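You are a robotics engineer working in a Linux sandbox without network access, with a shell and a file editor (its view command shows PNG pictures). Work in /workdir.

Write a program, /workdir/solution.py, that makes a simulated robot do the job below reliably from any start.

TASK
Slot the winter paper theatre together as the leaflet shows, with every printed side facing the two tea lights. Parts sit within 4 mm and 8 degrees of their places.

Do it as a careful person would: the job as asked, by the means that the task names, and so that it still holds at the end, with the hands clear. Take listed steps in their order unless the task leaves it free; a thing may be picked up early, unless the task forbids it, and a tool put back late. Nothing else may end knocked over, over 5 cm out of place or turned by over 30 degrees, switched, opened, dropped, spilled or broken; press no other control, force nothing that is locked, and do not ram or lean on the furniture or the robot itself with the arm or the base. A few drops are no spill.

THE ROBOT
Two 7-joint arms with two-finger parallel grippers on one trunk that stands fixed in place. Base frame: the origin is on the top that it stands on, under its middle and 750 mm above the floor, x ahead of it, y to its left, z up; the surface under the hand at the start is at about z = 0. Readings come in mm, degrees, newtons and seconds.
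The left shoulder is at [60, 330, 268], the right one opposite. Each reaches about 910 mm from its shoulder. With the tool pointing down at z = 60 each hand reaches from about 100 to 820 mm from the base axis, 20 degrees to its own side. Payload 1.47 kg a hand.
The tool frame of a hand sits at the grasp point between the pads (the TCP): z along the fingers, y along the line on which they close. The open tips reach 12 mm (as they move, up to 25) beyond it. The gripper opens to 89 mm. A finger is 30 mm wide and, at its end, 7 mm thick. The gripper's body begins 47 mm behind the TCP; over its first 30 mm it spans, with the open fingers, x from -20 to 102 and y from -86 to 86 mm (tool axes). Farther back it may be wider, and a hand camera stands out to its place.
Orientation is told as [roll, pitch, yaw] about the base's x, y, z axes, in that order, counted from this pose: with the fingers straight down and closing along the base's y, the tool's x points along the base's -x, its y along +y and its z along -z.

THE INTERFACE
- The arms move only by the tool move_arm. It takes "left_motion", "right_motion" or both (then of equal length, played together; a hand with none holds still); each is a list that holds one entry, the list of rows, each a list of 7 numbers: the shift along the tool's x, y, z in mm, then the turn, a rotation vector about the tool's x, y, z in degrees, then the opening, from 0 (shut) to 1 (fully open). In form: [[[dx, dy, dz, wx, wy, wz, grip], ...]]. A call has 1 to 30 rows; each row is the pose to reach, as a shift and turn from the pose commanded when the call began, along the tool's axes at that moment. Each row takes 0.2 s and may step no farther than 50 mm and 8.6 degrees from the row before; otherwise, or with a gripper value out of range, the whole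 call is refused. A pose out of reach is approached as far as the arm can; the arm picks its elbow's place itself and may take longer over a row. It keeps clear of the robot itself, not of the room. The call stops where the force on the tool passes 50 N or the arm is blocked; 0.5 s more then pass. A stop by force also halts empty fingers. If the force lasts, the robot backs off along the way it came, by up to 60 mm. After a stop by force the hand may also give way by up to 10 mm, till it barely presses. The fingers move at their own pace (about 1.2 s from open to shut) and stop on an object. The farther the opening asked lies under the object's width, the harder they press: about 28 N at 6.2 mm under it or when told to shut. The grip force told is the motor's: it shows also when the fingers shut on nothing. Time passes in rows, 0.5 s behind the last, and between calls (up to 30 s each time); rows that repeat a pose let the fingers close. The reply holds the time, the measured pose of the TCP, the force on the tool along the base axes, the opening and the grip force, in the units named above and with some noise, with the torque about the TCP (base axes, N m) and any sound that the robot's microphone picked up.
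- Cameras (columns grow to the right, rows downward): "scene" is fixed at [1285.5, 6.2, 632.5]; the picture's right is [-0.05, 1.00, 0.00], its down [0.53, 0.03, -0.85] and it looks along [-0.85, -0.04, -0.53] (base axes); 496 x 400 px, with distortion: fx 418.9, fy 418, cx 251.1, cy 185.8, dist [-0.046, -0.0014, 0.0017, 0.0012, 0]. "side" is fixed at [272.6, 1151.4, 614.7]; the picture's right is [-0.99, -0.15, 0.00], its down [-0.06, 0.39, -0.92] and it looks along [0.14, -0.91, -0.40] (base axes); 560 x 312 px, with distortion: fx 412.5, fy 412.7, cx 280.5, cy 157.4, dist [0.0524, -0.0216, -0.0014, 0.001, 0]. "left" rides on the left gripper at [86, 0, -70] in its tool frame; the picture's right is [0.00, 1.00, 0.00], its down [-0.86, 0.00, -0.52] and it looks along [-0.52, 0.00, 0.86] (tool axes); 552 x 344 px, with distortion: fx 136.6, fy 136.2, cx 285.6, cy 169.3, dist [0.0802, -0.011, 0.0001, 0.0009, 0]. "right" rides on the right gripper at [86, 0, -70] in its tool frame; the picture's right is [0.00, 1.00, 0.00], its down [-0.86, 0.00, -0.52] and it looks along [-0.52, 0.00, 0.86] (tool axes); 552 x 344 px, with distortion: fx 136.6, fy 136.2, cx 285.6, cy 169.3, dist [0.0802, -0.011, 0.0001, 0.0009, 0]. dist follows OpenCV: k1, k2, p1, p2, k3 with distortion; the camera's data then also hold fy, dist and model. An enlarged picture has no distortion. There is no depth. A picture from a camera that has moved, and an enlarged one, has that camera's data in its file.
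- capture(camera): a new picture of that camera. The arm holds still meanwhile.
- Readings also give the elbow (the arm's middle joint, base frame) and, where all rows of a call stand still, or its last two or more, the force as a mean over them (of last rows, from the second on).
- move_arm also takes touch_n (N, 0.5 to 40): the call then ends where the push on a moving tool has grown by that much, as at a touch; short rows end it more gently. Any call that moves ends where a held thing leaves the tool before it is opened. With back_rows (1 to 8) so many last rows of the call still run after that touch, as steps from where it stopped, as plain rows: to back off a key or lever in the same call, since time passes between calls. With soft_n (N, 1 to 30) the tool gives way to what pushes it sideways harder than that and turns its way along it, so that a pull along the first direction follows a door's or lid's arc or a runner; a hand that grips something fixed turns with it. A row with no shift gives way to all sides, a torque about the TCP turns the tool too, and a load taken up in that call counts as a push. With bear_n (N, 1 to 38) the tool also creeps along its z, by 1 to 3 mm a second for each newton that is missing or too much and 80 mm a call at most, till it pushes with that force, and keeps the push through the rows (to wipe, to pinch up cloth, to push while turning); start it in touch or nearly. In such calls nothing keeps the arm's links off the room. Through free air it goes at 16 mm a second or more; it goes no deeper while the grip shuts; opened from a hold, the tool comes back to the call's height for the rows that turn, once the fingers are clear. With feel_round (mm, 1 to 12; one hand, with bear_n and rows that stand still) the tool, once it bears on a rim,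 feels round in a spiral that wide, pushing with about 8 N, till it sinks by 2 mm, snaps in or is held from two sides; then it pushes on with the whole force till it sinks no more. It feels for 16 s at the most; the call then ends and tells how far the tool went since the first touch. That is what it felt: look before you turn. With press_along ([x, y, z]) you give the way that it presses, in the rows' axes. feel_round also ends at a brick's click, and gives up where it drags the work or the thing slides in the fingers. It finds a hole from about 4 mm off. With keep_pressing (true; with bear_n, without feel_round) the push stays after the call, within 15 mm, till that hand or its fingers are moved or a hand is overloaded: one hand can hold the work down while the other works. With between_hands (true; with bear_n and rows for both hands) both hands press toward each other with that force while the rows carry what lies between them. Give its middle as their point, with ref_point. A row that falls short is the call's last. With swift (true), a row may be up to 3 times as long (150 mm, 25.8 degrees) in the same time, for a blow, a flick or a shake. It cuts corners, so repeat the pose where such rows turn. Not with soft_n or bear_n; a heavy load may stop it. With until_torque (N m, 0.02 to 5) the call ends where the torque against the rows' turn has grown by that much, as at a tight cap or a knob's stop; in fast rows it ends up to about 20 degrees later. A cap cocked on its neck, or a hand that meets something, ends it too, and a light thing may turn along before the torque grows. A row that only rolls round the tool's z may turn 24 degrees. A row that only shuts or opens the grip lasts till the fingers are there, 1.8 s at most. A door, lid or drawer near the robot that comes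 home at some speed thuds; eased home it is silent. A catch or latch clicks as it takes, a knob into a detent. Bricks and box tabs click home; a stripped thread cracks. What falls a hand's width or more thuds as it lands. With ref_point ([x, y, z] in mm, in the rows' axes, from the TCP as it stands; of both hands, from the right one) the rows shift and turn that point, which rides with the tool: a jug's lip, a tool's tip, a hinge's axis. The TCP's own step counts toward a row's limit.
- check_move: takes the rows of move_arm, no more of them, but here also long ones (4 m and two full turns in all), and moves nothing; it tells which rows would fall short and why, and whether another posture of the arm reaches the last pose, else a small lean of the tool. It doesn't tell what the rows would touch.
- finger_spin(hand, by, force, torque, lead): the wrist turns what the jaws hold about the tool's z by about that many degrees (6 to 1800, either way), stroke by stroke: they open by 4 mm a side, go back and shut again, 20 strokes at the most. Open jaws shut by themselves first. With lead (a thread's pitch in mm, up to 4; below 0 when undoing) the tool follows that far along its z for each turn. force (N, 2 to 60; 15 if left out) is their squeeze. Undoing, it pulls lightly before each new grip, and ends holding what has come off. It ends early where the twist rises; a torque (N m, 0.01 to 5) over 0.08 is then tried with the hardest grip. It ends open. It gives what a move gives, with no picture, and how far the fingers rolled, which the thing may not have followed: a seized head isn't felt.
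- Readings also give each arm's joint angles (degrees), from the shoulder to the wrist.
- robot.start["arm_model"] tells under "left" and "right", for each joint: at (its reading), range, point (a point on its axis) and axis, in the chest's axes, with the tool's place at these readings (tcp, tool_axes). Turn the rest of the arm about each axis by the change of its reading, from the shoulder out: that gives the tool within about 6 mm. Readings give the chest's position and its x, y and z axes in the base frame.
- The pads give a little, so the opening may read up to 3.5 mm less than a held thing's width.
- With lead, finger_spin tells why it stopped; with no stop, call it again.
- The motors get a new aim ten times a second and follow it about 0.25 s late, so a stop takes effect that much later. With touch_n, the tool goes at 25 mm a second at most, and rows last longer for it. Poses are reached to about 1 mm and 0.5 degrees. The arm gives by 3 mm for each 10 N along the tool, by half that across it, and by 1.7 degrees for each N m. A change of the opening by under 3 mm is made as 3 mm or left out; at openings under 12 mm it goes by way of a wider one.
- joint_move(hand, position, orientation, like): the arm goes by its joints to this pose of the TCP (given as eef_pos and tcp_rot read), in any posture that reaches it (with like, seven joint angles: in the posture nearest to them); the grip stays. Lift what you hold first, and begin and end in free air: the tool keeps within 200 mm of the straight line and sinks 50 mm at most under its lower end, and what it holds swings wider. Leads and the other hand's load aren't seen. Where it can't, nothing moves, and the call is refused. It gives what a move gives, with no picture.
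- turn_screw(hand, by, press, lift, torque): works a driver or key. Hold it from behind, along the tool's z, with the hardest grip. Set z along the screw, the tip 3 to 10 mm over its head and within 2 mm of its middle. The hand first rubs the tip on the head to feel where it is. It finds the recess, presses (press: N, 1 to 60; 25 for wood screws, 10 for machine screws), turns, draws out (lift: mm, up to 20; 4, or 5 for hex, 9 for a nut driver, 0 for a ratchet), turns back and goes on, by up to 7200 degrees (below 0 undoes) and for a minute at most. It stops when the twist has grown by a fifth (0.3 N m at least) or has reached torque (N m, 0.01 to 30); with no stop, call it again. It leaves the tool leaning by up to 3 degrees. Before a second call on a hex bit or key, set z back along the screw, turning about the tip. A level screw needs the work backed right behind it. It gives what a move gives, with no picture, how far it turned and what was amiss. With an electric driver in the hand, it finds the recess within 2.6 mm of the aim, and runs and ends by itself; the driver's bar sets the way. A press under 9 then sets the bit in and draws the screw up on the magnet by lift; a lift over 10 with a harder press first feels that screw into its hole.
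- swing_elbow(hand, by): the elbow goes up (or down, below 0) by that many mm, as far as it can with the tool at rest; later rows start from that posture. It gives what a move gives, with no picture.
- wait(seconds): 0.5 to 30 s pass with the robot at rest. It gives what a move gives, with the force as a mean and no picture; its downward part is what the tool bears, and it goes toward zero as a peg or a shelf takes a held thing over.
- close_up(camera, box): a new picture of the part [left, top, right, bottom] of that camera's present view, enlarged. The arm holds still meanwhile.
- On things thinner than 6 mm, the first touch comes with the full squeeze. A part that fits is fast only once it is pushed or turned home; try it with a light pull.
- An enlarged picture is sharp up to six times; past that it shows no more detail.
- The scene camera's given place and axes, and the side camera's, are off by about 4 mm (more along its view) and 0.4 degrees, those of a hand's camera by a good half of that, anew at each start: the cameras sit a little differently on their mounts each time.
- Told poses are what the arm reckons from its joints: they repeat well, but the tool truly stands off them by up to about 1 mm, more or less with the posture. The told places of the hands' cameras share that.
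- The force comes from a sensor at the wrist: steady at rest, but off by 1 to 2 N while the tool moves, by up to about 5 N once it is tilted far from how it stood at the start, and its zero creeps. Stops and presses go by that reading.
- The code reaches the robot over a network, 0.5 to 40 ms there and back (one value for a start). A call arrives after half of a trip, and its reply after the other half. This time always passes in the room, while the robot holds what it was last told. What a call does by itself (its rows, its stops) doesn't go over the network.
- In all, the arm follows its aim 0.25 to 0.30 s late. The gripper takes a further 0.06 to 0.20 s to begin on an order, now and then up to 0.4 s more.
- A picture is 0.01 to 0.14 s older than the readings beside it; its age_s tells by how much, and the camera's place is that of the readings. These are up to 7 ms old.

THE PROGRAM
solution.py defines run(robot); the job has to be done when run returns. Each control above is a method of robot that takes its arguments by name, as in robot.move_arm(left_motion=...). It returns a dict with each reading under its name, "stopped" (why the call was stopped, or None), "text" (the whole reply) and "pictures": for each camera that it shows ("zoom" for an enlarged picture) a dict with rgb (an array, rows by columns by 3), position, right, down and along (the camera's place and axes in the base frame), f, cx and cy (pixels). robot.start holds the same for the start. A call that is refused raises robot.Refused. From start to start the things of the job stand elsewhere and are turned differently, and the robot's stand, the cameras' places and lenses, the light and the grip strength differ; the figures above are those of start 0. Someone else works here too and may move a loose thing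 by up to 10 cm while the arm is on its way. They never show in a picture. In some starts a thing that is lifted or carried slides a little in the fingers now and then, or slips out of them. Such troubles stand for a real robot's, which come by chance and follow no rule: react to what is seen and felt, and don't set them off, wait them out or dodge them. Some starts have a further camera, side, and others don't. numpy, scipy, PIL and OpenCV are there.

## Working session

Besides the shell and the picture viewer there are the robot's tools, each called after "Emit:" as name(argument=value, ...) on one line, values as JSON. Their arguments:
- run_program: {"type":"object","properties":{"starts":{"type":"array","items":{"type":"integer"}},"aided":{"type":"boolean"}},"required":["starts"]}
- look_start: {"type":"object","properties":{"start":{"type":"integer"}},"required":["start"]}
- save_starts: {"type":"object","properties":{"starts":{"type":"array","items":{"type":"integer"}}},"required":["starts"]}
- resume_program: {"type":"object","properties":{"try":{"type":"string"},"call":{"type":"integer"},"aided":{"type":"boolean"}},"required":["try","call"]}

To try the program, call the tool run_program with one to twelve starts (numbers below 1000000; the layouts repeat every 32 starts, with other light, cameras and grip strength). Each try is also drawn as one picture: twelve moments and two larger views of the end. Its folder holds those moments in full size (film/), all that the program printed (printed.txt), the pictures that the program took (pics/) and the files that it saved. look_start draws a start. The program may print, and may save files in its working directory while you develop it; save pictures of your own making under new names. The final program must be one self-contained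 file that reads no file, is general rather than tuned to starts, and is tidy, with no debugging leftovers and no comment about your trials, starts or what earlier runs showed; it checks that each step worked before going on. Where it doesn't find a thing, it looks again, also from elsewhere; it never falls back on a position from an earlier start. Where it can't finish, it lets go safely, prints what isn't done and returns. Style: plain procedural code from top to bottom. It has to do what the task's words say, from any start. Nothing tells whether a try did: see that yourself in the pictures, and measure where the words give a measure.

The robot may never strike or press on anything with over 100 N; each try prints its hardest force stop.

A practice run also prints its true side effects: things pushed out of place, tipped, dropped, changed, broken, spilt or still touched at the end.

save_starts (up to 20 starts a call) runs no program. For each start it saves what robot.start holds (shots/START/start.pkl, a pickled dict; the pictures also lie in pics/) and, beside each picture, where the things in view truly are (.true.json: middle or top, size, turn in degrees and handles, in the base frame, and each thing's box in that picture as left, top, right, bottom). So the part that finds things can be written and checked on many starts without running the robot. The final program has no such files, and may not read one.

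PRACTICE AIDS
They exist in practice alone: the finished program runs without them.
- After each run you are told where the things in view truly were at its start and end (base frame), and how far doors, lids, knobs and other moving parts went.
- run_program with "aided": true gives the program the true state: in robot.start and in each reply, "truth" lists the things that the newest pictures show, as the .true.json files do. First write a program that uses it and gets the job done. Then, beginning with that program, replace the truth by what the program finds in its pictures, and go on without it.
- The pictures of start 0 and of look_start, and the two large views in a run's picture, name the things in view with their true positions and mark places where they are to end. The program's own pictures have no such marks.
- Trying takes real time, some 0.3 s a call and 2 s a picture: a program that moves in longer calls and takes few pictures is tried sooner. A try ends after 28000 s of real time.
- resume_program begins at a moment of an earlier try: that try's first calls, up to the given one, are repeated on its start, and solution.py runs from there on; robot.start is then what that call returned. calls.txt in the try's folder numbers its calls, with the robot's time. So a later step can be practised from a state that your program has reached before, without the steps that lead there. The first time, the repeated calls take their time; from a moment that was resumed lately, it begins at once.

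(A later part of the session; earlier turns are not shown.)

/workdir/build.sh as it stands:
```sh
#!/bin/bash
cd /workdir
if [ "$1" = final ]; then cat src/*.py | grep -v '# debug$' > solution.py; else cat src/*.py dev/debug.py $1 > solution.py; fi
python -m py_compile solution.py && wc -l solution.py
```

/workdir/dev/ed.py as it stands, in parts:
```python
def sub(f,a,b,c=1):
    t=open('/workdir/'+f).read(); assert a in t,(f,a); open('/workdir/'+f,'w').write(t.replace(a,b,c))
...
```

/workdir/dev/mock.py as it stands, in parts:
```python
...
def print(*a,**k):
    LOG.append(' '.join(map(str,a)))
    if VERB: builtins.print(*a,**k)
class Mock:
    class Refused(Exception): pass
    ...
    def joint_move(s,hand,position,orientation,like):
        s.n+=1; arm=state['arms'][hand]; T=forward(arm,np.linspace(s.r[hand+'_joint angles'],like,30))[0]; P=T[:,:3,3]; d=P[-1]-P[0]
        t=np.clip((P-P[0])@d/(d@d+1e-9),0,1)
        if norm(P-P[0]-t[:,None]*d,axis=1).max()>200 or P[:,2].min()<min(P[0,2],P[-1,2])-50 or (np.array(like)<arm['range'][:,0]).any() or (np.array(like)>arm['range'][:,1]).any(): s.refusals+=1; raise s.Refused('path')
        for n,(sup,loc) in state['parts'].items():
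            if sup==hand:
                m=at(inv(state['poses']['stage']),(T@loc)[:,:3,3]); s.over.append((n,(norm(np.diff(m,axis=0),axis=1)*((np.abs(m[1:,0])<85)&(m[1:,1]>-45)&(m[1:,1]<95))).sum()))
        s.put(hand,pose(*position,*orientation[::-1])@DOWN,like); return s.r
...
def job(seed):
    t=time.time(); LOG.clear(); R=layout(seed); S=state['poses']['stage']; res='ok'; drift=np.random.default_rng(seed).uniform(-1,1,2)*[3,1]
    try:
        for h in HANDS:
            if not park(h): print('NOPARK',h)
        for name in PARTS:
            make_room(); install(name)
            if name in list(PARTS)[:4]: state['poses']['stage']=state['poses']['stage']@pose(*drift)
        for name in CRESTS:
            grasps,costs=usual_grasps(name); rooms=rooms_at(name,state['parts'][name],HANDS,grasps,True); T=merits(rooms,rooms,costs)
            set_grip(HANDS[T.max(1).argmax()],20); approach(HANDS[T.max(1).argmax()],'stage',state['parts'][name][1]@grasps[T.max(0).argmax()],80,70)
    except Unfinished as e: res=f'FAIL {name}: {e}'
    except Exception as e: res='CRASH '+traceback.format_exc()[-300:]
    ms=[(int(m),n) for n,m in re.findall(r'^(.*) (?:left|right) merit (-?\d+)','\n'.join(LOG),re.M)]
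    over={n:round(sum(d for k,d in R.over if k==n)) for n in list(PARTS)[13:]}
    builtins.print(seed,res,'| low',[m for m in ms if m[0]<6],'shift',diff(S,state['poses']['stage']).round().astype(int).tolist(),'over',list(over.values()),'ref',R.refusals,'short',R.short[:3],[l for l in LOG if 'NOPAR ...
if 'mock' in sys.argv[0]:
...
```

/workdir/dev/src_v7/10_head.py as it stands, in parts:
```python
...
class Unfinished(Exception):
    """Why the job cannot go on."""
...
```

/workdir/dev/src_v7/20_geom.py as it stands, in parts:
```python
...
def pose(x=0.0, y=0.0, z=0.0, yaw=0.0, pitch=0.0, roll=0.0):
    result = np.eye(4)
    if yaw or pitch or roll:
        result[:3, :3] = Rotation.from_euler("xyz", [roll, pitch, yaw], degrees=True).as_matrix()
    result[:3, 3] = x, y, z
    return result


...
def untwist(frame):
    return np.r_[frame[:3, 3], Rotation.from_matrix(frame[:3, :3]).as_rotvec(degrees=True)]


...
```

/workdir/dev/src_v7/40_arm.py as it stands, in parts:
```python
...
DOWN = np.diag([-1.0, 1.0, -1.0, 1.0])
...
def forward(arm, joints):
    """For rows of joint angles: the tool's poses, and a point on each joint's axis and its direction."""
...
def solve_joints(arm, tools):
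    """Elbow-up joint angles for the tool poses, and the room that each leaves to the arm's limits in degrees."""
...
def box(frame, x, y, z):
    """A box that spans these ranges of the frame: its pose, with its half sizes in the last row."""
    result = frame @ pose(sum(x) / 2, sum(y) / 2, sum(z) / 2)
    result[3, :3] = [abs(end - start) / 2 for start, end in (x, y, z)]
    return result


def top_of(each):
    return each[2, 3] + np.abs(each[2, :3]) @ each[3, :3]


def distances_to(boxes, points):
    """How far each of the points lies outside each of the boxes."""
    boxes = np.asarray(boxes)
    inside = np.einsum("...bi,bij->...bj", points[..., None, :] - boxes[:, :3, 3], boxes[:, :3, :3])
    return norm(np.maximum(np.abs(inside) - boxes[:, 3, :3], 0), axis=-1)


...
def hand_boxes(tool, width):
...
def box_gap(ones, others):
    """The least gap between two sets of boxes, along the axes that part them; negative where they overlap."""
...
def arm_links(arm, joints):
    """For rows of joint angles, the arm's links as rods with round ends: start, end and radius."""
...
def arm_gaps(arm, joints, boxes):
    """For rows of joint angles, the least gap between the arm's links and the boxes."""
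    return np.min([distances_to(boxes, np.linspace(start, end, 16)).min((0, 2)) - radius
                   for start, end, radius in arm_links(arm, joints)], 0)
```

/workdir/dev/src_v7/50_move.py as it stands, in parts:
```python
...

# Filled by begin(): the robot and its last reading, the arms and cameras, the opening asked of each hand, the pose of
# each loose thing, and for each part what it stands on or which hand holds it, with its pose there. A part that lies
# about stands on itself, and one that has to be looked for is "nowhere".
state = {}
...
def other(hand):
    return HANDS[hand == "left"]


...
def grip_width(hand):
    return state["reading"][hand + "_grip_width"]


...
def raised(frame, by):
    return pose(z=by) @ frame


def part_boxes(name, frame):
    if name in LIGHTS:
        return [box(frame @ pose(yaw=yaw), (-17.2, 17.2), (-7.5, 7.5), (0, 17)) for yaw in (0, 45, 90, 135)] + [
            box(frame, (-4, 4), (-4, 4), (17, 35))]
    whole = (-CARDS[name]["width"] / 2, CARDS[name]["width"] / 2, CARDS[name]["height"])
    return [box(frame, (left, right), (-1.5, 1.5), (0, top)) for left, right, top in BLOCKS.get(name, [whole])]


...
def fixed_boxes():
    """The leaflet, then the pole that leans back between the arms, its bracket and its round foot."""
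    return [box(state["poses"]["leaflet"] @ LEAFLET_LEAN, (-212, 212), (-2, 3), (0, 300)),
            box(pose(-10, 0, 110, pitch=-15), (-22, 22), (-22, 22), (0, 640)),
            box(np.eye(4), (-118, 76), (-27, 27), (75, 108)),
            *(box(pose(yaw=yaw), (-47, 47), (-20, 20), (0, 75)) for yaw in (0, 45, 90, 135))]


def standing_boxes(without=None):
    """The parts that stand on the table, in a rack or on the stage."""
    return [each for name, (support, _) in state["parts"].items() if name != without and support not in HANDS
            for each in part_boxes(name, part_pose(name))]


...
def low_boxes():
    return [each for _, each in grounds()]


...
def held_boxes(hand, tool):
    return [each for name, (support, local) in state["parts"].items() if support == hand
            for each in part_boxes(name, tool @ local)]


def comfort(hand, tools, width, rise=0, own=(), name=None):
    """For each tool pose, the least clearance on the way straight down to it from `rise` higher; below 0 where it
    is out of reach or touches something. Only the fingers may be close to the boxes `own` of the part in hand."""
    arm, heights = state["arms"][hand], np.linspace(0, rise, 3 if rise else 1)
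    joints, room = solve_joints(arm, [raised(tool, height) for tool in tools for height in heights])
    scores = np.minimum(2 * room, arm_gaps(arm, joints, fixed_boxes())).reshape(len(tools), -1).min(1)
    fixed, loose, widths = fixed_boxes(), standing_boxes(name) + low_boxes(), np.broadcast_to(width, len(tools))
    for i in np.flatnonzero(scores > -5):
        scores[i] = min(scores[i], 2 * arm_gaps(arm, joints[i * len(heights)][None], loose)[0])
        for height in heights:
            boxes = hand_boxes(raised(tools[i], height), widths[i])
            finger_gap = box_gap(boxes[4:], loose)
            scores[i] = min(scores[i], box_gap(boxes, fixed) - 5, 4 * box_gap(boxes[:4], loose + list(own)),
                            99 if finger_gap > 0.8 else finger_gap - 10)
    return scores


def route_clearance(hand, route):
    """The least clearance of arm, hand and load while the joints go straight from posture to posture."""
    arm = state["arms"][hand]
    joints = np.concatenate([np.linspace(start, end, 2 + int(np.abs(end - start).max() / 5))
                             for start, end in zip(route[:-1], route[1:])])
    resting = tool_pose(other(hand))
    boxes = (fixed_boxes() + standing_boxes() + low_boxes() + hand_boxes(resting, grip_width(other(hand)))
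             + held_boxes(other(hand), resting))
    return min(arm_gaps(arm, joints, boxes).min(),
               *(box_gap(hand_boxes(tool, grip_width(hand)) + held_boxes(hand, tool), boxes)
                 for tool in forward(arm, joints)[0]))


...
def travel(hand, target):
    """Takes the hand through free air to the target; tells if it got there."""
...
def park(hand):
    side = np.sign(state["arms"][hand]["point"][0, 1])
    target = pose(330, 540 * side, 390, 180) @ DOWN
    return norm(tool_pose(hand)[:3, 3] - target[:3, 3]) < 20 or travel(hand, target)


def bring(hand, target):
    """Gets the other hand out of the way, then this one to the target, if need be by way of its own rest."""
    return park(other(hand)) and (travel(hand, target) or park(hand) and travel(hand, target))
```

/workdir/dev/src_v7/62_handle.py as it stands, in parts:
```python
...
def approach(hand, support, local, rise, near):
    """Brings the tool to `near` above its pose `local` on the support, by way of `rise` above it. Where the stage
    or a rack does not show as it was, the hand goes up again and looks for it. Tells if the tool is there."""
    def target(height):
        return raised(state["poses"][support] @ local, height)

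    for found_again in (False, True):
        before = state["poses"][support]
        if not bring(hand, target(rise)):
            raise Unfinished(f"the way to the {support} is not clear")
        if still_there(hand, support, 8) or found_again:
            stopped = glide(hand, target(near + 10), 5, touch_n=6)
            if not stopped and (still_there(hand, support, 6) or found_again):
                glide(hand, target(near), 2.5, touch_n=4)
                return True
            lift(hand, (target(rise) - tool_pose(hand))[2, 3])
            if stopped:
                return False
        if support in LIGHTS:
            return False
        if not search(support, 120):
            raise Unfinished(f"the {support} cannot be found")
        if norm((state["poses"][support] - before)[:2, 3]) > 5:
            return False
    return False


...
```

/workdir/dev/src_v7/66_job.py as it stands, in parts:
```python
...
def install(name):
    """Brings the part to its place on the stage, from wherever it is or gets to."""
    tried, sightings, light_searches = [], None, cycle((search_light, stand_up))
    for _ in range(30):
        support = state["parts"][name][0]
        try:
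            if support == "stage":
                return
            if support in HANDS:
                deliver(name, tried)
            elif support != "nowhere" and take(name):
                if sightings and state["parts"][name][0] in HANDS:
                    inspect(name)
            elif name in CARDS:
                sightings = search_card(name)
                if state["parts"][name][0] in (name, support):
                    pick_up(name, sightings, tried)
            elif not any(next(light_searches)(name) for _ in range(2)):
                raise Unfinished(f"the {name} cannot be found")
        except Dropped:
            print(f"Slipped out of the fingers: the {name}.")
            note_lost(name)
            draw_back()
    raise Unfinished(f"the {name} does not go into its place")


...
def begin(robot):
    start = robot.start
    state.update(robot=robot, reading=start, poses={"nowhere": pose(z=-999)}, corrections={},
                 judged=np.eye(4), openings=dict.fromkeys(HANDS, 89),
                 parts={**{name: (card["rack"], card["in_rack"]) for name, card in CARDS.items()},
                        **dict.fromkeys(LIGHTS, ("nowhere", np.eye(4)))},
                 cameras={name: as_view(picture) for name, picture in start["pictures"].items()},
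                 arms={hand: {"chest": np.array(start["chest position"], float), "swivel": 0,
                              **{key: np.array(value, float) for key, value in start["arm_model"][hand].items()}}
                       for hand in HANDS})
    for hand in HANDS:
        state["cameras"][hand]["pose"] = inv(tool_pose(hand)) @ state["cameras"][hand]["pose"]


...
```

```bash
cd /workdir && pkill -f dev/mock.py; tail -22 /tmp/mk/a.txt | cut -c1-150; grep -n "bring(\|travel(\|comfort(" src/55_see.py src/57_loose.py; sed -n '/^def views_from_all_sides/,/^def [a-z]/p' src/57_loose.py; sed -n 95,310p src/55_see.py
```

```text
35 ok | low [] shift [-4, 36, 0] over [19, 0, 0] ref 0 short [] [] 118 s
36 ok | low [] shift [-7, -2, 11] over [180, 147, 145] ref 0 short [] [] 71 s
37 ok | low [] shift [5, 37, 0] over [0, 0, 0] ref 0 short [] [] 87 s
38 ok | low [] shift [0, -2, 11] over [0, 0, 0] ref 0 short [] [] 75 s
39 ok | low [] shift [0, 0, 0] over [141, 209, 150] ref 0 short [] [] 28 s
40 ok | low [] shift [6, 2, 0] over [173, 175, 161] ref 0 short [] [] 20 s
41 ok | low [] shift [11, 2, 0] over [169, 156, 0] ref 0 short [] [] 15 s
42 ok | low [] shift [7, 0, 0] over [0, 0, 0] ref 0 short [] [] 17 s
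43 ok | low [] shift [4, -4, 0] over [12, 0, 0] ref 0 short [] [] 35 s
44 ok | low [] shift [-9, -4, 11] over [23, 154, 184] ref 0 short [] [] 93 s
45 ok | low [] shift [2, 0, 0] over [130, 0, 139] ref 0 short [] [] 20 s
46 ok | low [] shift [10, -3, 0] over [68, 101, 35] ref 0 short [] [] 18 s
47 ok | low [(5, 'icicles')] shift [6, 2, 0] over [188, 142, 194] ref 0 short [] [] 31 s
48 ok | low [] shift [-3, 1, 0] over [161, 181, 0] ref 0 short [] [] 24 s
49 ok | low [] shift [-3, 1, 0] over [0, 0, 0] ref 0 short [] [] 20 s
50 ok | low [] shift [7, 3, 0] over [0, 0, 0] ref 0 short [] [] 20 s
51 ok | low [] shift [11, -2, 0] over [0, 0, 0] ref 0 short [] [] 18 s
52 ok | low [] shift [3, 1, 0] over [0, 0, 0] ref 0 short [] [] 21 s
53 ok | low [] shift [-12, 2, 0] over [0, 0, 0] ref 0 short [] [] 18 s
54 ok | low [] shift [-7, 0, 0] over [182, 167, 152] ref 0 short [] [] 35 s
55 ok | low [(3, 'sleigh')] shift [8, 3, 0] over [184, 222, 156] ref 0 short [] [] 38 s
56 ok | low [] shift [-20, 22, 0] over [0, 0, 0] ref 0 short [] [] 90 s
src/55_see.py:50:        for (tool, cost), room in zip(options, comfort(hand, [tool for tool, _ in options], 30)):
src/55_see.py:61:        if bring(hand, tool):
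src/55_see.py:70:                           for hand, tool in outlooks(HANDS, points, 330, aside=aside)[:9:3] if bring(hand, tool)), 1)
src/55_see.py:191:    for tool in next((tools for tools in rounds if comfort(hand, tools, 30).min() >= 15), []):
src/55_see.py:192:        if bring(hand, tool):


def thing_edges(view, thing):
    """A thing's rim, and on the stage the empty slots too."""
    slots = [rectangle(*card["on_stage"][:2, 3], 17, card["foot"] / 2 + 0.15, 1.75, BRIGHTER / 25)
             for name, card in CARDS.items()
             if thing == "stage" and card["on_stage"][2, 3] < 18 and state["parts"][name][0] != "stage"]
    return np.concatenate([rim_edges(view, thing)] + [visible(view, state["poses"][thing], slot) for slot in slots])


def measure(view, thing, reach):
    """Refines the pose of the stage or a rack from a hand's view; tells if the view bore it out."""
    poses = state["poses"]
    before = poses[thing]
    for each_reach in (reach, 2):
        edges = thing_edges(view, thing)
        if len(edges) >= 30:
            poses[thing], _ = search_edges(view, poses[thing], edges, each_reach, each_reach / 3)
    edges, rim = thing_edges(view, thing), rim_edges(view, thing)
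    if len(rim) >= 30:
        poses[thing] = fit_edges(view, poses[thing], edges, (9, 9, 0.6, 1e-3, 1e-3, 5), 0)
        support = min(borne_out(view, poses[thing], rim), borne_out(view, poses[thing], edges))
        print("   measure", thing, untwist(inv(before) @ poses[thing])[[0, 1, 2, 5]].round(2), "z", poses[thing][2, 3].round(2), round(support, 2), len(rim), len(edges))  # debug
        draw(view, poses[thing], edges)  # debug
        if support >= 0.35:
            return True
    poses[thing] = before
    return False


def guess(view, thing, near=pose(400), reach=720, step=16):
    """A thing's pose as its colours suggest it, and how well they fit."""
    marks = MARKS[thing] + [NIGHT_SKY_MARK] * (thing == "panel rack" == state["parts"]["night sky"][0])
    taken = [state["poses"]["figure rack"]] if thing == "panel rack" else []
    return find_by_colour(view, marks, near, reach, taken, step=step)


def recognise(view, thing, reach):
    """Finds the stage or a rack anew within `reach` of where it was, by its colours and then by its edges."""
    poses = state["poses"]
    before = poses[thing]
    rough, _ = guess(view, thing, before, reach, 12)
    print("   recognise", thing, untwist(inv(before) @ rough)[[0, 1, 5]].round(), round(_, 2))  # debug
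    options = []
    for turn in range(0, 360, 90 if thing == "stage" else 360):
        poses[thing] = rough @ pose(yaw=turn)
        edges = thing_edges(view, thing)
        options += [search_edges(view, poses[thing], edges, 14, 5)] if len(edges) >= 30 else []
    if options:
        poses[thing] = max(options, key=lambda option: option[1])[0]
        if measure(view, thing, 3):
            return True
    poses[thing] = before
    return False


def search(thing, reach):
    """Looks for the stage or a rack from above, first where it was, then where the other cameras suggest."""
    if any(recognise(view, thing, reach) for view in views_from_above(around(state["poses"][thing], 130 + reach))):
        return True
    for far_view in views_from_afar():
        state["poses"][thing], _ = guess(far_view, thing)
        if any(recognise(view, thing, 72) for view in views_from_above(around(state["poses"][thing], 200))):
            return True
    return False


def swivel_elbows():
    """Has an arm that stands close to the leaflet turn its shoulder's housing away from it."""
    top_edge = at(state["poses"]["leaflet"] @ LEAFLET_LEAN, grid(span(210, 30), [0], [297]))
    for arm in state["arms"].values():
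        arm["swivel"] = 35 if norm(top_edge[:, :2] - arm["point"][0, :2], axis=1).min() < 190 else 0


def measure_leaflet():
    """Refines the leaflet's pose by its outline, since the arms pass close to it; tells if that showed."""
    poses = state["poses"]
    corners = at(LEAFLET_LEAN, [(-210, 0, 0), (210, 0, 0), (210, 0, 297), (-210, 0, 297), (-210, 0, 0)])
    edges = outline(corners, -BRIGHTER / 6, 6, -LEAFLET_LEAN[:3, 1])
    sheet = at(poses["leaflet"] @ LEAFLET_LEAN, grid(span(240, 120), [-30], [-20, 150, 310]))
    for view in views_from_above(sheet, 400):
        frame, score = guess(view, "leaflet", poses["leaflet"], 56, 8)
        frame, edge_share = search_edges(view, frame, edges[in_view(view, at(frame, edges[:, 0]))], 21, 5, 3.5)
        keep("leaflet", view); draw(view, frame, edges)  # debug
        print("leaflet", frame[:2, 3].round(), round(yaw_of(frame)), round(score, 2), round(edge_share, 2))  # debug
        if score > 0.45 and edge_share > 0.4:
            poses["leaflet"] = frame
            return True
    return False


def calibrate(hand):
    """Finds how the camera truly sits on the hand, from views of the stage with the wrist turned."""
    spots = [spot @ pose(50) for _, spot in outlooks([hand], around(state["poses"]["stage"], 50), 220, [0])]
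    rounds = ([spot @ pose(yaw=turn) for turn in span(150, 75)] + [spot @ pose(-40, 50, -20, 150)] for spot in spots)
    sightings = []
    for tool in next((tools for tools in rounds if comfort(hand, tools, 30).min() >= 15), []):
        if bring(hand, tool):
            view = look(hand, around(state["poses"]["stage"], 145))
            if measure(view, "stage", 12):
                stage, edges = state["poses"]["stage"], thing_edges(view, "stage")
                offsets, seen = edge_offsets(view, stage, edges, 1.2)
                rays = at(inv(view["pose"]) @ stage, edges[:, 0] + offsets[:, None] * edges[:, 1])
                sightings.append((view["pose"], rays[seen], edges[seen]))
    if len(sightings) < 3:
        return
    stage, correction = state["poses"]["stage"], np.eye(4)
    for _ in range(4):
        slopes, offsets = [], []
        for camera, rays, edges in sightings:
            view = {"pose": camera @ correction}
            eye, seen_at = at(inv(stage), view["pose"][:3, 3]), at(inv(stage) @ view["pose"], rays)
            on_stage = eye + (seen_at - eye) * ((edges[:, 0, 2] - eye[2]) / (seen_at[:, 2] - eye[2]))[:, None]
            offsets.append(((on_stage - edges[:, 0]) * edges[:, 1]).sum(1))
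            slopes.append(np.c_[offset_slopes(view, stage, edges, stage),
                                -offset_slopes(view, stage, edges, view["pose"])])
        expected = np.r_[0, 0, -stage[2, 3], 0, 0, 0, -untwist(correction)]
        change = solve_robustly(np.concatenate(slopes), np.concatenate(offsets), expected,
                                [99, 99, 0.1, 1e-3, 1e-3, 99, 2, 2, 4, 0.3, 0.3, 0.3], 0.5)
        stage, correction = stage @ twist(change[:6]), correction @ twist(change[6:])
    print("calibrated", hand, untwist(correction).round(2), np.array([np.median(np.abs(o)) for o in offsets]))  # debug
    state["poses"]["stage"], state["corrections"][hand] = stage, correction


def calibrate_scene():
    """Finds where the scene camera truly is, from how it shows the stage and the racks."""
    for hand in HANDS:
        park(hand)
    views = {thing: look("scene", around(state["poses"][thing], 180)) for thing in ("stage", *PLATES)}
    for thing, view in views.items(): keep("c_" + thing, view)  # debug
    correction = np.eye(4)
    for reach in (40, 16, 6, 0):
        slopes, offsets = [np.zeros((0, 6))], [[]]
        for thing, view in views.items():
            view, known = {**view, "pose": view["pose"] @ correction}, state["poses"][thing]
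            edges = rim_edges(view, thing)
            frame, score = search_edges(view, known, edges, reach, reach / 12) if len(edges) >= 30 else (known, 0)
            if score > 0.2:
                left_over, seen = edge_offsets(view, frame, edges, 3)
                shifted = offset_slopes(view, known, edges, known) @ untwist(inv(known) @ frame)
                offsets.append((shifted + left_over)[seen])
                slopes.append(-offset_slopes(view, known, edges, view["pose"])[seen])
            print("   scene", thing, untwist(inv(known) @ frame)[[0, 1, 5]].round(1), round(score, 2), len(edges))  # debug
        change = solve_robustly(np.concatenate(slopes), np.concatenate(offsets), -untwist(correction),
                                [1, 1, 2.5, 0.1, 0.1, 0.1], 1 + reach / 3)
        correction = correction @ twist(change)
        print("scene", untwist(correction).round(2))  # debug
    state["corrections"]["scene"] = correction


# ---------------------------------------------------------------- the tea lights

def light_height(frame):
    """The height of what a tea light there stands on."""
    wells = np.array([state["poses"]["stage"] @ light["on_stage"] for light in LIGHTS.values()])
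    return 12 if norm((wells - frame)[:, :2, 3], axis=1).min() < 4 else ground_under(frame[:3, 3])


def spot_light(view, name, middle, reach):
    """Looks for a tea light other than the one already known, and notes where it stands; tells if it shows."""
    others = [part_pose(each) for each in LIGHTS if each != name and state["parts"][each][0] != "nowhere"]
    frame, score = find_by_colour(view, MARKS["tea light"], pose(*middle[:2, 3], 3), reach, others, 30, 3, [0])
    print("   light", name, frame[:3, 3].round(), round(score, 2))  # debug
    if score > 0.5:
        set_loose(name, pose(*frame[:2, 3], light_height(frame)))
    return score > 0.5


def search_light(name):
    """Looks for a tea light round where it was last, then round the trays and the stage."""
    for middle in [part_pose(name)] + [state["poses"][thing] for thing in ("figure rack", "stage", "panel rack")]:
        middle = pose(*middle[:2, 3])
        if any(spot_light(view, name, middle, 330) for view in views_from_above(around(middle, 260))):
            return True
    return False


def measure_light(view, name):
    """Refines the pose of a tea light that stands loose, by the rim of its top; tells if the view bore it out."""
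    frame, rim = state["poses"][name], ring(18.3, 18, 48)
    edges = visible(view, frame, outline(np.r_[rim, rim[:1]], -np.array([0.4, 1, -0.4]) / 8), name)
    if len(edges) < 20:
        return False
    frame, _ = search_edges(view, frame, edges, 10, 0)
    frame = fit_edges(view, frame, edges, (9, 9, 0.3, 1e-3, 1e-3, 1e-3), light_height(frame))
    print("   measure", name, (frame - state["poses"][name])[:3, 3].round(2), round(borne_out(view, frame, edges), 2), len(edges))  # debug
    draw(view, frame, edges); keep("l_" + name, view)  # debug
    if borne_out(view, frame, edges) < 0.4:
        return False
    state["poses"][name] = frame
    return True


def survey():
    """Finds the leaflet, the stage, the racks and the tea lights, and sets the hands' cameras right."""
    for hand in HANDS:
        glide(hand, raised(tool_pose(hand), 400 - tool_pose(hand)[2, 3]))
        set_grip(hand, 20)
    for view in views_from_afar():
        for thing in ("leaflet", "stage", "figure rack", "panel rack"):
            state["poses"][thing], _ = guess(view, thing)
            print(thing, state["poses"][thing][:2, 3].round(), round(yaw_of(state["poses"][thing])), round(_, 2))  # debug
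        swivel_elbows()
        if measure_leaflet():
            break
    else:
        raise Unfinished("the leaflet cannot be found")
    for thing in ("panel rack", "figure rack", "stage"):
        if not search(thing, 72):
            raise Unfinished(f"the {thing} cannot be found")
    for hand in HANDS:
        calibrate(hand)
    calibrate_scene()
    for name in LIGHTS:
        state["parts"][name] = ("nowhere", state["poses"]["figure rack"] @ pose(15, -30))
        search_light(name)
```

```bash
cd /workdir && python - <<'E'
import sys; sys.path.insert(0,'dev')
from ed import sub
sub('src/40_arm.py','''def top_of(each):''','''def round_boxes(frame, radius, height):
    """Boxes that together make an upright cylinder."""
    return [box(frame @ pose(yaw=yaw), (-radius, radius), (-0.43 * radius, 0.43 * radius), (0, height))
            for yaw in (0, 45, 90, 135)]


def top_of(each):''')
sub('src/50_move.py','''        return [box(frame @ pose(yaw=yaw), (-17.2, 17.2), (-7.5, 7.5), (0, 17)) for yaw in (0, 45, 90, 135)] + [
            box(frame, (-4, 4), (-4, 4), (17, 35))]''','''        return [*round_boxes(frame, 17.2, 17), box(frame, (-4, 4), (-4, 4), (17, 35))]''')
sub('src/50_move.py','''            box(np.eye(4), (-118, 76), (-27, 27), (75, 108)),
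            *(box(pose(yaw=yaw), (-47, 47), (-20, 20), (0, 75)) for yaw in (0, 45, 90, 135))]
''','''            box(np.eye(4), (-118, 76), (-27, 27), (75, 108)), *round_boxes(np.eye(4), 47, 75)]


def base_boxes(hand):
    """The base of that arm, as wide as the housing on its shoulder swings."""
    return round_boxes(pose(*state["arms"][hand]["point"][0, :2]), 125, 450)
''')
sub('src/50_move.py','''    """For each tool pose, the least clearance on the way straight down to it from `rise` higher; below 0 where it
    is out of reach or touches something. Only the fingers may be close to the boxes `own` of the part in hand."""
    arm, heights = state["arms"][hand], np.linspace(0, rise, 3 if rise else 1)
    joints, room = solve_joints(arm, [raised(tool, height) for tool in tools for height in heights])
    scores = np.minimum(2 * room, arm_gaps(arm, joints, fixed_boxes())).reshape(len(tools), -1).min(1)
    fixed, loose, widths = fixed_boxes(), standing_boxes(name) + low_boxes(), np.broadcast_to(width, len(tools))
    for i in np.flatnonzero(scores > -5):
''','''    """For each tool pose, the least clearance on the way straight down to it from `rise` higher; below 0 where it
    is out of reach, touches something or lies under a barred pose. Only the fingers may be close to the boxes `own`
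    of the part in hand."""
    arm, heights = state["arms"][hand], np.linspace(0, rise, 3 if rise else 1)
    joints, room = solve_joints(arm, [raised(tool, height) for tool in tools for height in heights])
    scores = np.minimum(2 * room, arm_gaps(arm, joints, fixed_boxes())).reshape(len(tools), -1).min(1)
    for barred in (target for each, target in state["barred"] if each == hand):
        scores[[norm(untwist(inv(barred) @ raised(tool, (barred - tool)[2, 3]))) < 25 for tool in tools]] = -99
    fixed, loose = fixed_boxes() + base_boxes(other(hand)), standing_boxes(name) + low_boxes()
    widths = np.broadcast_to(width, len(tools))
    for i in np.flatnonzero(scores > -5):
''')
sub('src/50_move.py','''    return min(arm_gaps(arm, joints, boxes).min(),
               *(box_gap(hand_boxes(tool, grip_width(hand)) + held_boxes(hand, tool), boxes)
                 for tool in forward(arm, joints)[0]))''','''    base = base_boxes(other(hand))
    return min(arm_gaps(arm, joints, boxes).min(),
               *(box_gap(hand_boxes(tool, grip_width(hand)) + held_boxes(hand, tool), boxes + base)
                 for tool in forward(arm, joints)[0]))''')
sub('src/50_move.py','''    """Gets the other hand out of the way, then this one to the target, if need be by way of its own rest."""
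    return park(other(hand)) and (travel(hand, target) or park(hand) and travel(hand, target))''','''    """Gets the other hand out of the way, then this one to the target, if need be by way of its own rest. Tells if it
    got there; if not, the target is barred, so that another is chosen."""
    arrived = park(other(hand)) and (travel(hand, target) or park(hand) and travel(hand, target))
    if not arrived:
        print("   BARRED", hand, untwist(target @ DOWN).round())  # debug
        state["barred"].append((hand, target))
    return arrived''')
sub('src/50_move.py','''# Filled by begin(): the robot and its last reading, the arms and cameras, the opening asked of each hand, the pose of
# each loose thing, and for each part what it stands on or which hand holds it, with its pose there. A part that lies
# about stands on itself, and one that has to be looked for is "nowhere".''','''# Filled by begin(): the robot and its last reading, the arms and cameras, the opening asked of each hand, the poses
# barred to a hand, the pose of each loose thing, and for each part what it stands on or which hand holds it, with its
# pose there. A part that lies about stands on itself, and one that has to be looked for is "nowhere".''')
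sub('src/62_handle.py','''            raise Unfinished(f"the way to the {support} is not clear")''','''            return False''')
sub('src/66_job.py','''    tried, sightings, light_searches = [], None, cycle((search_light, stand_up))
''','''    tried, sightings, light_searches = [], None, cycle((search_light, stand_up))
    state["barred"].clear()
''')
sub('src/66_job.py','''poses={"nowhere": pose(z=-999)}, corrections={},''','''poses={"nowhere": pose(z=-999)}, corrections={}, barred=[],''')
sub('dev/mock.py','''        for n,(sup,loc) in state['parts'].items():
            if sup==hand:''','''        o=other(hand); base=state['arms'][o]['point'][0,:2]; L=[(np.r_[base,0.],np.r_[base,268.],63)]+[(a[0],b[0],r) for a,b,r in arm_links(state['arms'][o],np.array([s.r[o+'_joint angles']]))]
        if min(distances_to(hand_boxes(T[-1],20),np.linspace(a,b,20)).min()-r for a,b,r in L)<7: s.refusals+=100; raise s.Refused('other')
        for n,(sup,loc) in state['parts'].items():
            if sup==hand:''')
sub('dev/mock.py',"if 'NOPARK' in l or 'SEARCH' in l]","if 'NOPARK' in l or 'SEARCH' in l or 'BARRED' in l]")
E
cat dev/t4.py | head -30 | cut -c1-220; ./build.sh; (python dev/mock.py 29 15 0:15 > /tmp/mk/a.txt 2>&1 &) ; (python dev/mock.py 16:29 30 31 > /tmp/mk/b.txt 2>&1 &); sleep 570; cat /tmp/mk/a.txt /tmp/mk/b.txt | cut -c1-200
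```

```text
exec(open('dev/lib.py').read())
LF=pickle.load(open('dev/LF.pkl','rb'))
def setup(i):
    s=start(i); T=tru(i)
    state.update(reading=s,openings=dict.fromkeys(HANDS,20),poses={'nowhere':pose(z=-999),**{k:T[k] for k in('stage','figure rack','panel rack')}},parts={n:(c['rack'],c['in_rack']) for n,c in CARDS.items()},arms={h:{"che
    state['poses']['leaflet']=LF[i]; swivel_elbows()
    for n,l in zip(LIGHTS,T['lights']): set_loose(n,pose(*l[:2],5*(l[2]>3)))
def table():
    out=[]
    for n in PARTS:
        grasps,costs=usual_grasps(n); taking=rooms_at(n,state['parts'][n],HANDS,grasps,True); pl,T=best_carry(n,HANDS,grasps,costs,taking); h=HANDS[T.max(1).argmax()]
        out.append(f"{h[0] if pl[0]=='stage' else h[0].upper()}{T.max():2.0f}")
        state['parts'][n]=('stage',PARTS[n]['on_stage'])
    return ' '.join(out)
if __name__=='__main__':
  for i in map(int,sys.argv[1:]) if sys.argv[1:] else range(20):
    setup(i); S=state['poses']['stage']; print(f'{i:2}',table(),[a['swivel'] for a in state['arms'].values()],'stage in leaflet',diff(LF[i],S).round(),flush=True)
2298 solution.py
29 CRASH (name)
    ~~~~~~~~~^^
  File "<string>", line 2087, in make_room
  File "<string>", line 2058, in shift_stage
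  File "<string>", line 2034, in better_places
  File "<string>", line 2021, in strains
  File "<string>", line 1475, in rooms_at
  File "<string>", line 686, in comfort
KeyError: 'barred'
 | low [] shift [0, 0, 0] over [0, 0, 0] ref 0 short [] [] 0 s
15 CRASH (name)
    ~~~~~~~~~^^
  File "<string>", line 2087, in make_room
  File "<string>", line 2058, in shift_stage
  File "<string>", line 2034, in better_places
  File "<string>", line 2021, in strains
  File "<string>", line 1475, in rooms_at
  File "<string>", line 686, in comfort
KeyError: 'barred'
 | low [] shift [0, 0, 0] over [0, 0, 0] ref 0 short [] [] 0 s
0 CRASH (name)
    ~~~~~~~~~^^
  File "<string>", line 2087, in make_room
  File "<string>", line 2058, in shift_stage
  File "<string>", line 2034, in better_places
  File "<string>", line 2021, in strains
  File "<string>", line 1475, in rooms_at
  File "<string>", line 686, in comfort
KeyError: 'barred'
 | low [] shift [0, 0, 0] over [0, 0, 0] ref 0 short [] [] 0 s
1 CRASH (name)
    ~~~~~~~~~^^
  File "<string>", line 2087, in make_room
  File "<string>", line 2058, in shift_stage
  File "<string>", line 2034, in better_places
  File "<string>", line 2021, in strains
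  File "<string>", line 1475, in rooms_at
  File "<string>", line 686, in comfort
KeyError: 'barred'
 | low [] shift [0, 0, 0] over [0, 0, 0] ref 0 short [] [] 0 s
2 CRASH (name)
    ~~~~~~~~~^^
  File "<string>", line 2087, in make_room
  File "<string>", line 2058, in shift_stage
  File "<string>", line 2034, in better_places
  File "<string>", line 2021, in strains
  File "<string>", line 1475, in rooms_at
  File "<string>", line 686, in comfort
KeyError: 'barred'
 | low [] shift [0, 0, 0] over [0, 0, 0] ref 0 short [] [] 0 s
3 CRASH (name)
    ~~~~~~~~~^^
  File "<string>", line 2087, in make_room
  File "<string>", line 2058, in shift_stage
  File "<string>", line 2034, in better_places
  File "<string>", line 2021, in strains
  File "<string>", line 1475, in rooms_at
  File "<string>", line 686, in comfort
KeyError: 'barred'
 | low [] shift [0, 0, 0] over [0, 0, 0] ref 0 short [] [] 0 s
4 CRASH (name)
    ~~~~~~~~~^^
  File "<string>", line 2087, in make_room
  File "<string>", line 2058, in shift_stage
  File "<string>", line 2034, in better_places
  File "<string>", line 2021, in strains
  File "<string>", line 1475, in rooms_at
  File "<string>", line 686, in comfort
KeyError: 'barred'
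 | low [] shift [0, 0, 0] over [0, 0, 0] ref 0 short [] [] 0 s
5 CRASH 87, in make_room
  File "<string>", line 2058, in shift_stage
  File "<string>", line 2034, in better_places
  File "<string>", line 2023, in strains
  File "<string>", line 1498, in ease_of_putting
  File "<string>", line 1475, in rooms_at
  File "<string>", line 686, in comfort
KeyError: 'barred'
 | low [] shift [0, 0, 0] over [0, 0, 0] ref 0 short [] [] 0 s
6 CRASH 87, in make_room
  File "<string>", line 2058, in shift_stage
  File "<string>", line 2034, in better_places
  File "<string>", line 2023, in strains
  File "<string>", line 1498, in ease_of_putting
  File "<string>", line 1475, in rooms_at
  File "<string>", line 686, in comfort
KeyError: 'barred'
 | low [] shift [0, 0, 0] over [0, 0, 0] ref 0 short [] [] 0 s
7 CRASH 87, in make_room
  File "<string>", line 2058, in shift_stage
  File "<string>", line 2034, in better_places
  File "<string>", line 2023, in strains
  File "<string>", line 1498, in ease_of_putting
  File "<string>", line 1475, in rooms_at
  File "<string>", line 686, in comfort
KeyError: 'barred'
 | low [] shift [0, 0, 0] over [0, 0, 0] ref 0 short [] [] 0 s
8 CRASH (name)
    ~~~~~~~~~^^
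  File "<string>", line 2087, in make_room
  File "<string>", line 2058, in shift_stage
  File "<string>", line 2034, in better_places
  File "<string>", line 2021, in strains
  File "<string>", line 1475, in rooms_at
  File "<string>", line 686, in comfort
KeyError: 'barred'
 | low [] shift [0, 0, 0] over [0, 0, 0] ref 0 short [] [] 0 s
9 CRASH (name)
    ~~~~~~~~~^^
  File "<string>", line 2087, in make_room
  File "<string>", line 2058, in shift_stage
  File "<string>", line 2034, in better_places
  File "<string>", line 2021, in strains
  File "<string>", line 1475, in rooms_at
  File "<string>", line 686, in comfort
KeyError: 'barred'
 | low [] shift [0, 0, 0] over [0, 0, 0] ref 0 short [] [] 0 s
10 CRASH (name)
    ~~~~~~~~~^^
  File "<string>", line 2087, in make_room
  File "<string>", line 2058, in shift_stage
  File "<string>", line 2034, in better_places
  File "<string>", line 2021, in strains
  File "<string>", line 1475, in rooms_at
  File "<string>", line 686, in comfort
KeyError: 'barred'
 | low [] shift [0, 0, 0] over [0, 0, 0] ref 0 short [] [] 0 s
11 CRASH (name)
    ~~~~~~~~~^^
  File "<string>", line 2087, in make_room
  File "<string>", line 2058, in shift_stage
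  File "<string>", line 2034, in better_places
  File "<string>", line 2021, in strains
  File "<string>", line 1475, in rooms_at
  File "<string>", line 686, in comfort
KeyError: 'barred'
 | low [] shift [0, 0, 0] over [0, 0, 0] ref 0 short [] [] 0 s
12 CRASH (name)
    ~~~~~~~~~^^
  File "<string>", line 2087, in make_room
  File "<string>", line 2058, in shift_stage
  File "<string>", line 2034, in better_places
  File "<string>", line 2021, in strains
  File "<string>", line 1475, in rooms_at
  File "<string>", line 686, in comfort
KeyError: 'barred'
 | low [] shift [0, 0, 0] over [0, 0, 0] ref 0 short [] [] 0 s
13 CRASH 87, in make_room
  File "<string>", line 2058, in shift_stage
  File "<string>", line 2034, in better_places
  File "<string>", line 2023, in strains
  File "<string>", line 1498, in ease_of_putting
  File "<string>", line 1475, in rooms_at
  File "<string>", line 686, in comfort
KeyError: 'barred'
 | low [] shift [0, 0, 0] over [0, 0, 0] ref 0 short [] [] 0 s
14 CRASH 87, in make_room
  File "<string>", line 2058, in shift_stage
  File "<string>", line 2034, in better_places
  File "<string>", line 2023, in strains
  File "<string>", line 1498, in ease_of_putting
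  File "<string>", line 1475, in rooms_at
  File "<string>", line 686, in comfort
KeyError: 'barred'
 | low [] shift [0, 0, 0] over [0, 0, 0] ref 0 short [] [] 0 s
16 CRASH (name)
    ~~~~~~~~~^^
  File "<string>", line 2087, in make_room
  File "<string>", line 2058, in shift_stage
  File "<string>", line 2034, in better_places
  File "<string>", line 2021, in strains
  File "<string>", line 1475, in rooms_at
  File "<string>", line 686, in comfort
KeyError: 'barred'
 | low [] shift [0, 0, 0] over [0, 0, 0] ref 0 short [] [] 0 s
17 CRASH 87, in make_room
  File "<string>", line 2058, in shift_stage
  File "<string>", line 2034, in better_places
  File "<string>", line 2023, in strains
  File "<string>", line 1498, in ease_of_putting
  File "<string>", line 1475, in rooms_at
  File "<string>", line 686, in comfort
KeyError: 'barred'
 | low [] shift [0, 0, 0] over [0, 0, 0] ref 0 short [] [] 0 s
18 CRASH (name)
    ~~~~~~~~~^^
  File "<string>", line 2087, in make_room
  File "<string>", line 2058, in shift_stage
  File "<string>", line 2034, in better_places
  File "<string>", line 2021, in strains
  File "<string>", line 1475, in rooms_at
  File "<string>", line 686, in comfort
KeyError: 'barred'
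 | low [] shift [0, 0, 0] over [0, 0, 0] ref 0 short [] [] 0 s
19 CRASH 87, in make_room
  File "<string>", line 2058, in shift_stage
  File "<string>", line 2034, in better_places
  File "<string>", line 2023, in strains
  File "<string>", line 1498, in ease_of_putting
  File "<string>", line 1475, in rooms_at
  File "<string>", line 686, in comfort
KeyError: 'barred'
 | low [] shift [0, 0, 0] over [0, 0, 0] ref 0 short [] [] 0 s
20 CRASH (name)
    ~~~~~~~~~^^
  File "<string>", line 2087, in make_room
  File "<string>", line 2058, in shift_stage
  File "<string>", line 2034, in better_places
  File "<string>", line 2021, in strains
  File "<string>", line 1475, in rooms_at
  File "<string>", line 686, in comfort
KeyError: 'barred'
 | low [] shift [0, 0, 0] over [0, 0, 0] ref 0 short [] [] 0 s
21 CRASH (name)
    ~~~~~~~~~^^
  File "<string>", line 2087, in make_room
  File "<string>", line 2058, in shift_stage
  File "<string>", line 2034, in better_places
  File "<string>", line 2021, in strains
  File "<string>", line 1475, in rooms_at
  File "<string>", line 686, in comfort
KeyError: 'barred'
 | low [] shift [0, 0, 0] over [0, 0, 0] ref 0 short [] [] 0 s
22 CRASH (name)
    ~~~~~~~~~^^
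  File "<string>", line 2087, in make_room
  File "<string>", line 2058, in shift_stage
  File "<string>", line 2034, in better_places
  File "<string>", line 2021, in strains
  File "<string>", line 1475, in rooms_at
  File "<string>", line 686, in comfort
KeyError: 'barred'
 | low [] shift [0, 0, 0] over [0, 0, 0] ref 0 short [] [] 0 s
23 CRASH 87, in make_room
  File "<string>", line 2058, in shift_stage
  File "<string>", line 2034, in better_places
  File "<string>", line 2023, in strains
  File "<string>", line 1498, in ease_of_putting
  File "<string>", line 1475, in rooms_at
  File "<string>", line 686, in comfort
KeyError: 'barred'
 | low [] shift [0, 0, 0] over [0, 0, 0] ref 0 short [] [] 0 s
24 CRASH (name)
    ~~~~~~~~~^^
  File "<string>", line 2087, in make_room
  File "<string>", line 2058, in shift_stage
  File "<string>", line 2034, in better_places
  File "<string>", line 2021, in strains
  File "<string>", line 1475, in rooms_at
  File "<string>", line 686, in comfort
KeyError: 'barred'
 | low [] shift [0, 0, 0] over [0, 0, 0] ref 0 short [] [] 0 s
25 CRASH (name)
    ~~~~~~~~~^^
  File "<string>", line 2087, in make_room
  File "<string>", line 2058, in shift_stage
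  File "<string>", line 2034, in better_places
  File "<string>", line 2021, in strains
  File "<string>", line 1475, in rooms_at
  File "<string>", line 686, in comfort
KeyError: 'barred'
 | low [] shift [0, 0, 0] over [0, 0, 0] ref 0 short [] [] 0 s
26 CRASH 87, in make_room
  File "<string>", line 2058, in shift_stage
  File "<string>", line 2034, in better_places
  File "<string>", line 2023, in strains
  File "<string>", line 1498, in ease_of_putting
  File "<string>", line 1475, in rooms_at
  File "<string>", line 686, in comfort
KeyError: 'barred'
 | low [] shift [0, 0, 0] over [0, 0, 0] ref 0 short [] [] 0 s
27 CRASH (name)
    ~~~~~~~~~^^
  File "<string>", line 2087, in make_room
  File "<string>", line 2058, in shift_stage
  File "<string>", line 2034, in better_places
  File "<string>", line 2021, in strains
  File "<string>", line 1475, in rooms_at
  File "<string>", line 686, in comfort
KeyError: 'barred'
 | low [] shift [0, 0, 0] over [0, 0, 0] ref 0 short [] [] 0 s
28 CRASH (name)
    ~~~~~~~~~^^
  File "<string>", line 2087, in make_room
  File "<string>", line 2058, in shift_stage
  File "<string>", line 2034, in better_places
  File "<string>", line 2021, in strains
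  File "<string>", line 1475, in rooms_at
  File "<string>", line 686, in comfort
KeyError: 'barred'
 | low [] shift [0, 0, 0] over [0, 0, 0] ref 0 short [('left', -3), ('left', -3)] [] 0 s
30 CRASH 87, in make_room
  File "<string>", line 2058, in shift_stage
  File "<string>", line 2034, in better_places
  File "<string>", line 2023, in strains
  File "<string>", line 1498, in ease_of_putting
  File "<string>", line 1475, in rooms_at
  File "<string>", line 686, in comfort
KeyError: 'barred'
 | low [] shift [0, 0, 0] over [0, 0, 0] ref 0 short [] [] 0 s
31 CRASH (name)
    ~~~~~~~~~^^
  File "<string>", line 2087, in make_room
  File "<string>", line 2058, in shift_stage
  File "<string>", line 2034, in better_places
  File "<string>", line 2021, in strains
  File "<string>", line 1475, in rooms_at
  File "<string>", line 686, in comfort
KeyError: 'barred'
 | low [] shift [0, 0, 0] over [0, 0, 0] ref 0 short [('right', -4), ('right', -4)] [] 0 s
```

```bash
cd /workdir && sed -i 's/state.update(reading=s,/state.update(reading=s,barred=[],/' dev/t4.py && sed -i "s/res='CRASH '+traceback.format_exc()\[-300:\]/res='CRASH '+traceback.format_exc()[-120:].replace('\\\\n',' ')/" dev/mock.py
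(python dev/mock.py 29 15 0:15 > /tmp/mk/a.txt 2>&1 &) ; (python dev/mock.py 16:29 30 31 > /tmp/mk/b.txt 2>&1 &); sleep 45; grep -q CRASH /tmp/mk/?.txt && pkill -f mock.py; for i in $(seq 52); do pgrep -f mock.py >/dev/null || break; sleep 10; done; cat /tmp/mk/a.txt /tmp/mk/b.txt | cut -c1-200 | head -40
```

```text
29 ok | low [(5, 'second tea light')] shift [-11, 0, 0] over [0, 0, 0] ref 0 short [] [] 23 s
15 ok | low [(5, 'icicles')] shift [5, 3, 0] over [147, 35, 96] ref 0 short [] [] 48 s
0 ok | low [] shift [3, -2, 0] over [178, 144, 155] ref 0 short [] [] 17 s
1 ok | low [] shift [0, 4, 0] over [155, 151, 181] ref 0 short [] [] 25 s
2 ok | low [] shift [-6, -2, 0] over [0, 0, 0] ref 0 short [] [] 18 s
3 ok | low [(5, 'sleigh')] shift [-10, 34, 0] over [0, 0, 63] ref 0 short [] [] 132 s
4 ok | low [] shift [11, 0, 0] over [0, 0, 0] ref 0 short [] [] 15 s
5 ok | low [] shift [7, 2, 0] over [0, 0, 0] ref 0 short [] [] 17 s
6 ok | low [] shift [1, -1, 0] over [111, 0, 153] ref 0 short [] [] 16 s
7 ok | low [] shift [3, 3, 0] over [40, 0, 109] ref 0 short [] [] 19 s
8 ok | low [] shift [-4, 4, 0] over [169, 155, 160] ref 0 short [] [] 21 s
9 ok | low [] shift [9, 34, 0] over [21, 163, 0] ref 0 short [] [] 72 s
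10 ok | low [] shift [11, 34, 0] over [249, 133, 109] ref 0 short [] [] 116 s
11 ok | low [] shift [-9, 0, 0] over [179, 165, 0] ref 0 short [] [] 17 s
16 ok | low [] shift [2, -1, 0] over [0, 0, 0] ref 0 short [] [] 31 s
17 ok | low [] shift [45, 1, 22] over [151, 143, 146] ref 0 short [] [] 59 s
18 ok | low [] shift [-2, 2, 0] over [0, 0, 0] ref 0 short [] [] 14 s
19 ok | low [] shift [-2, 3, 0] over [0, 0, 0] ref 0 short [] [] 12 s
20 ok | low [] shift [-5, 0, 0] over [0, 0, 0] ref 0 short [] [] 18 s
21 ok | low [] shift [-19, 26, 0] over [0, 0, 0] ref 0 short [] [] 82 s
22 ok | low [] shift [-3, -2, 0] over [146, 185, 163] ref 0 short [] [] 30 s
23 ok | low [] shift [5, 1, 0] over [160, 25, 188] ref 0 short [] [] 19 s
24 ok | low [] shift [-4, -1, 0] over [173, 148, 40] ref 0 short [] [] 18 s
25 ok | low [] shift [-8, -4, 0] over [0, 0, 0] ref 0 short [] [] 16 s
26 ok | low [] shift [0, -2, 0] over [154, 157, 158] ref 0 short [] [] 30 s
27 ok | low [] shift [-21, 24, 0] over [0, 0, 43] ref 0 short [] [] 93 s
28 ok | low [(5, 'icicles')] shift [8, 3, 0] over [159, 185, 0] ref 0 short [('left', -3), ('left', -3)] [] 20 s
30 ok | low [] shift [-6, -1, 0] over [0, 0, 0] ref 0 short [] [] 14 s
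31 ok | low [] shift [10, 33, 0] over [0, 0, 0] ref 0 short [('right', -4), ('right', -4)] [] 91 s
```

```bash
cd /workdir && sleep 45; tail -3 /tmp/mk/a.txt; rm -rf dev/src_v7; cp -r src dev/src_v7; ./build.sh; df -h /workdir | tail -1
```

```text
12 ok | low [] shift [-6, 4, 0] over [0, 0, 0] ref 0 short [] [] 15 s
13 ok | low [] shift [9, 3, 0] over [113, 154, 0] ref 0 short [] [] 15 s
14 ok | low [] shift [8, -1, 0] over [0, 0, 0] ref 0 short [] [] 15 s
2298 solution.py
/dev/vda        252G   12G   70G  15% /
```

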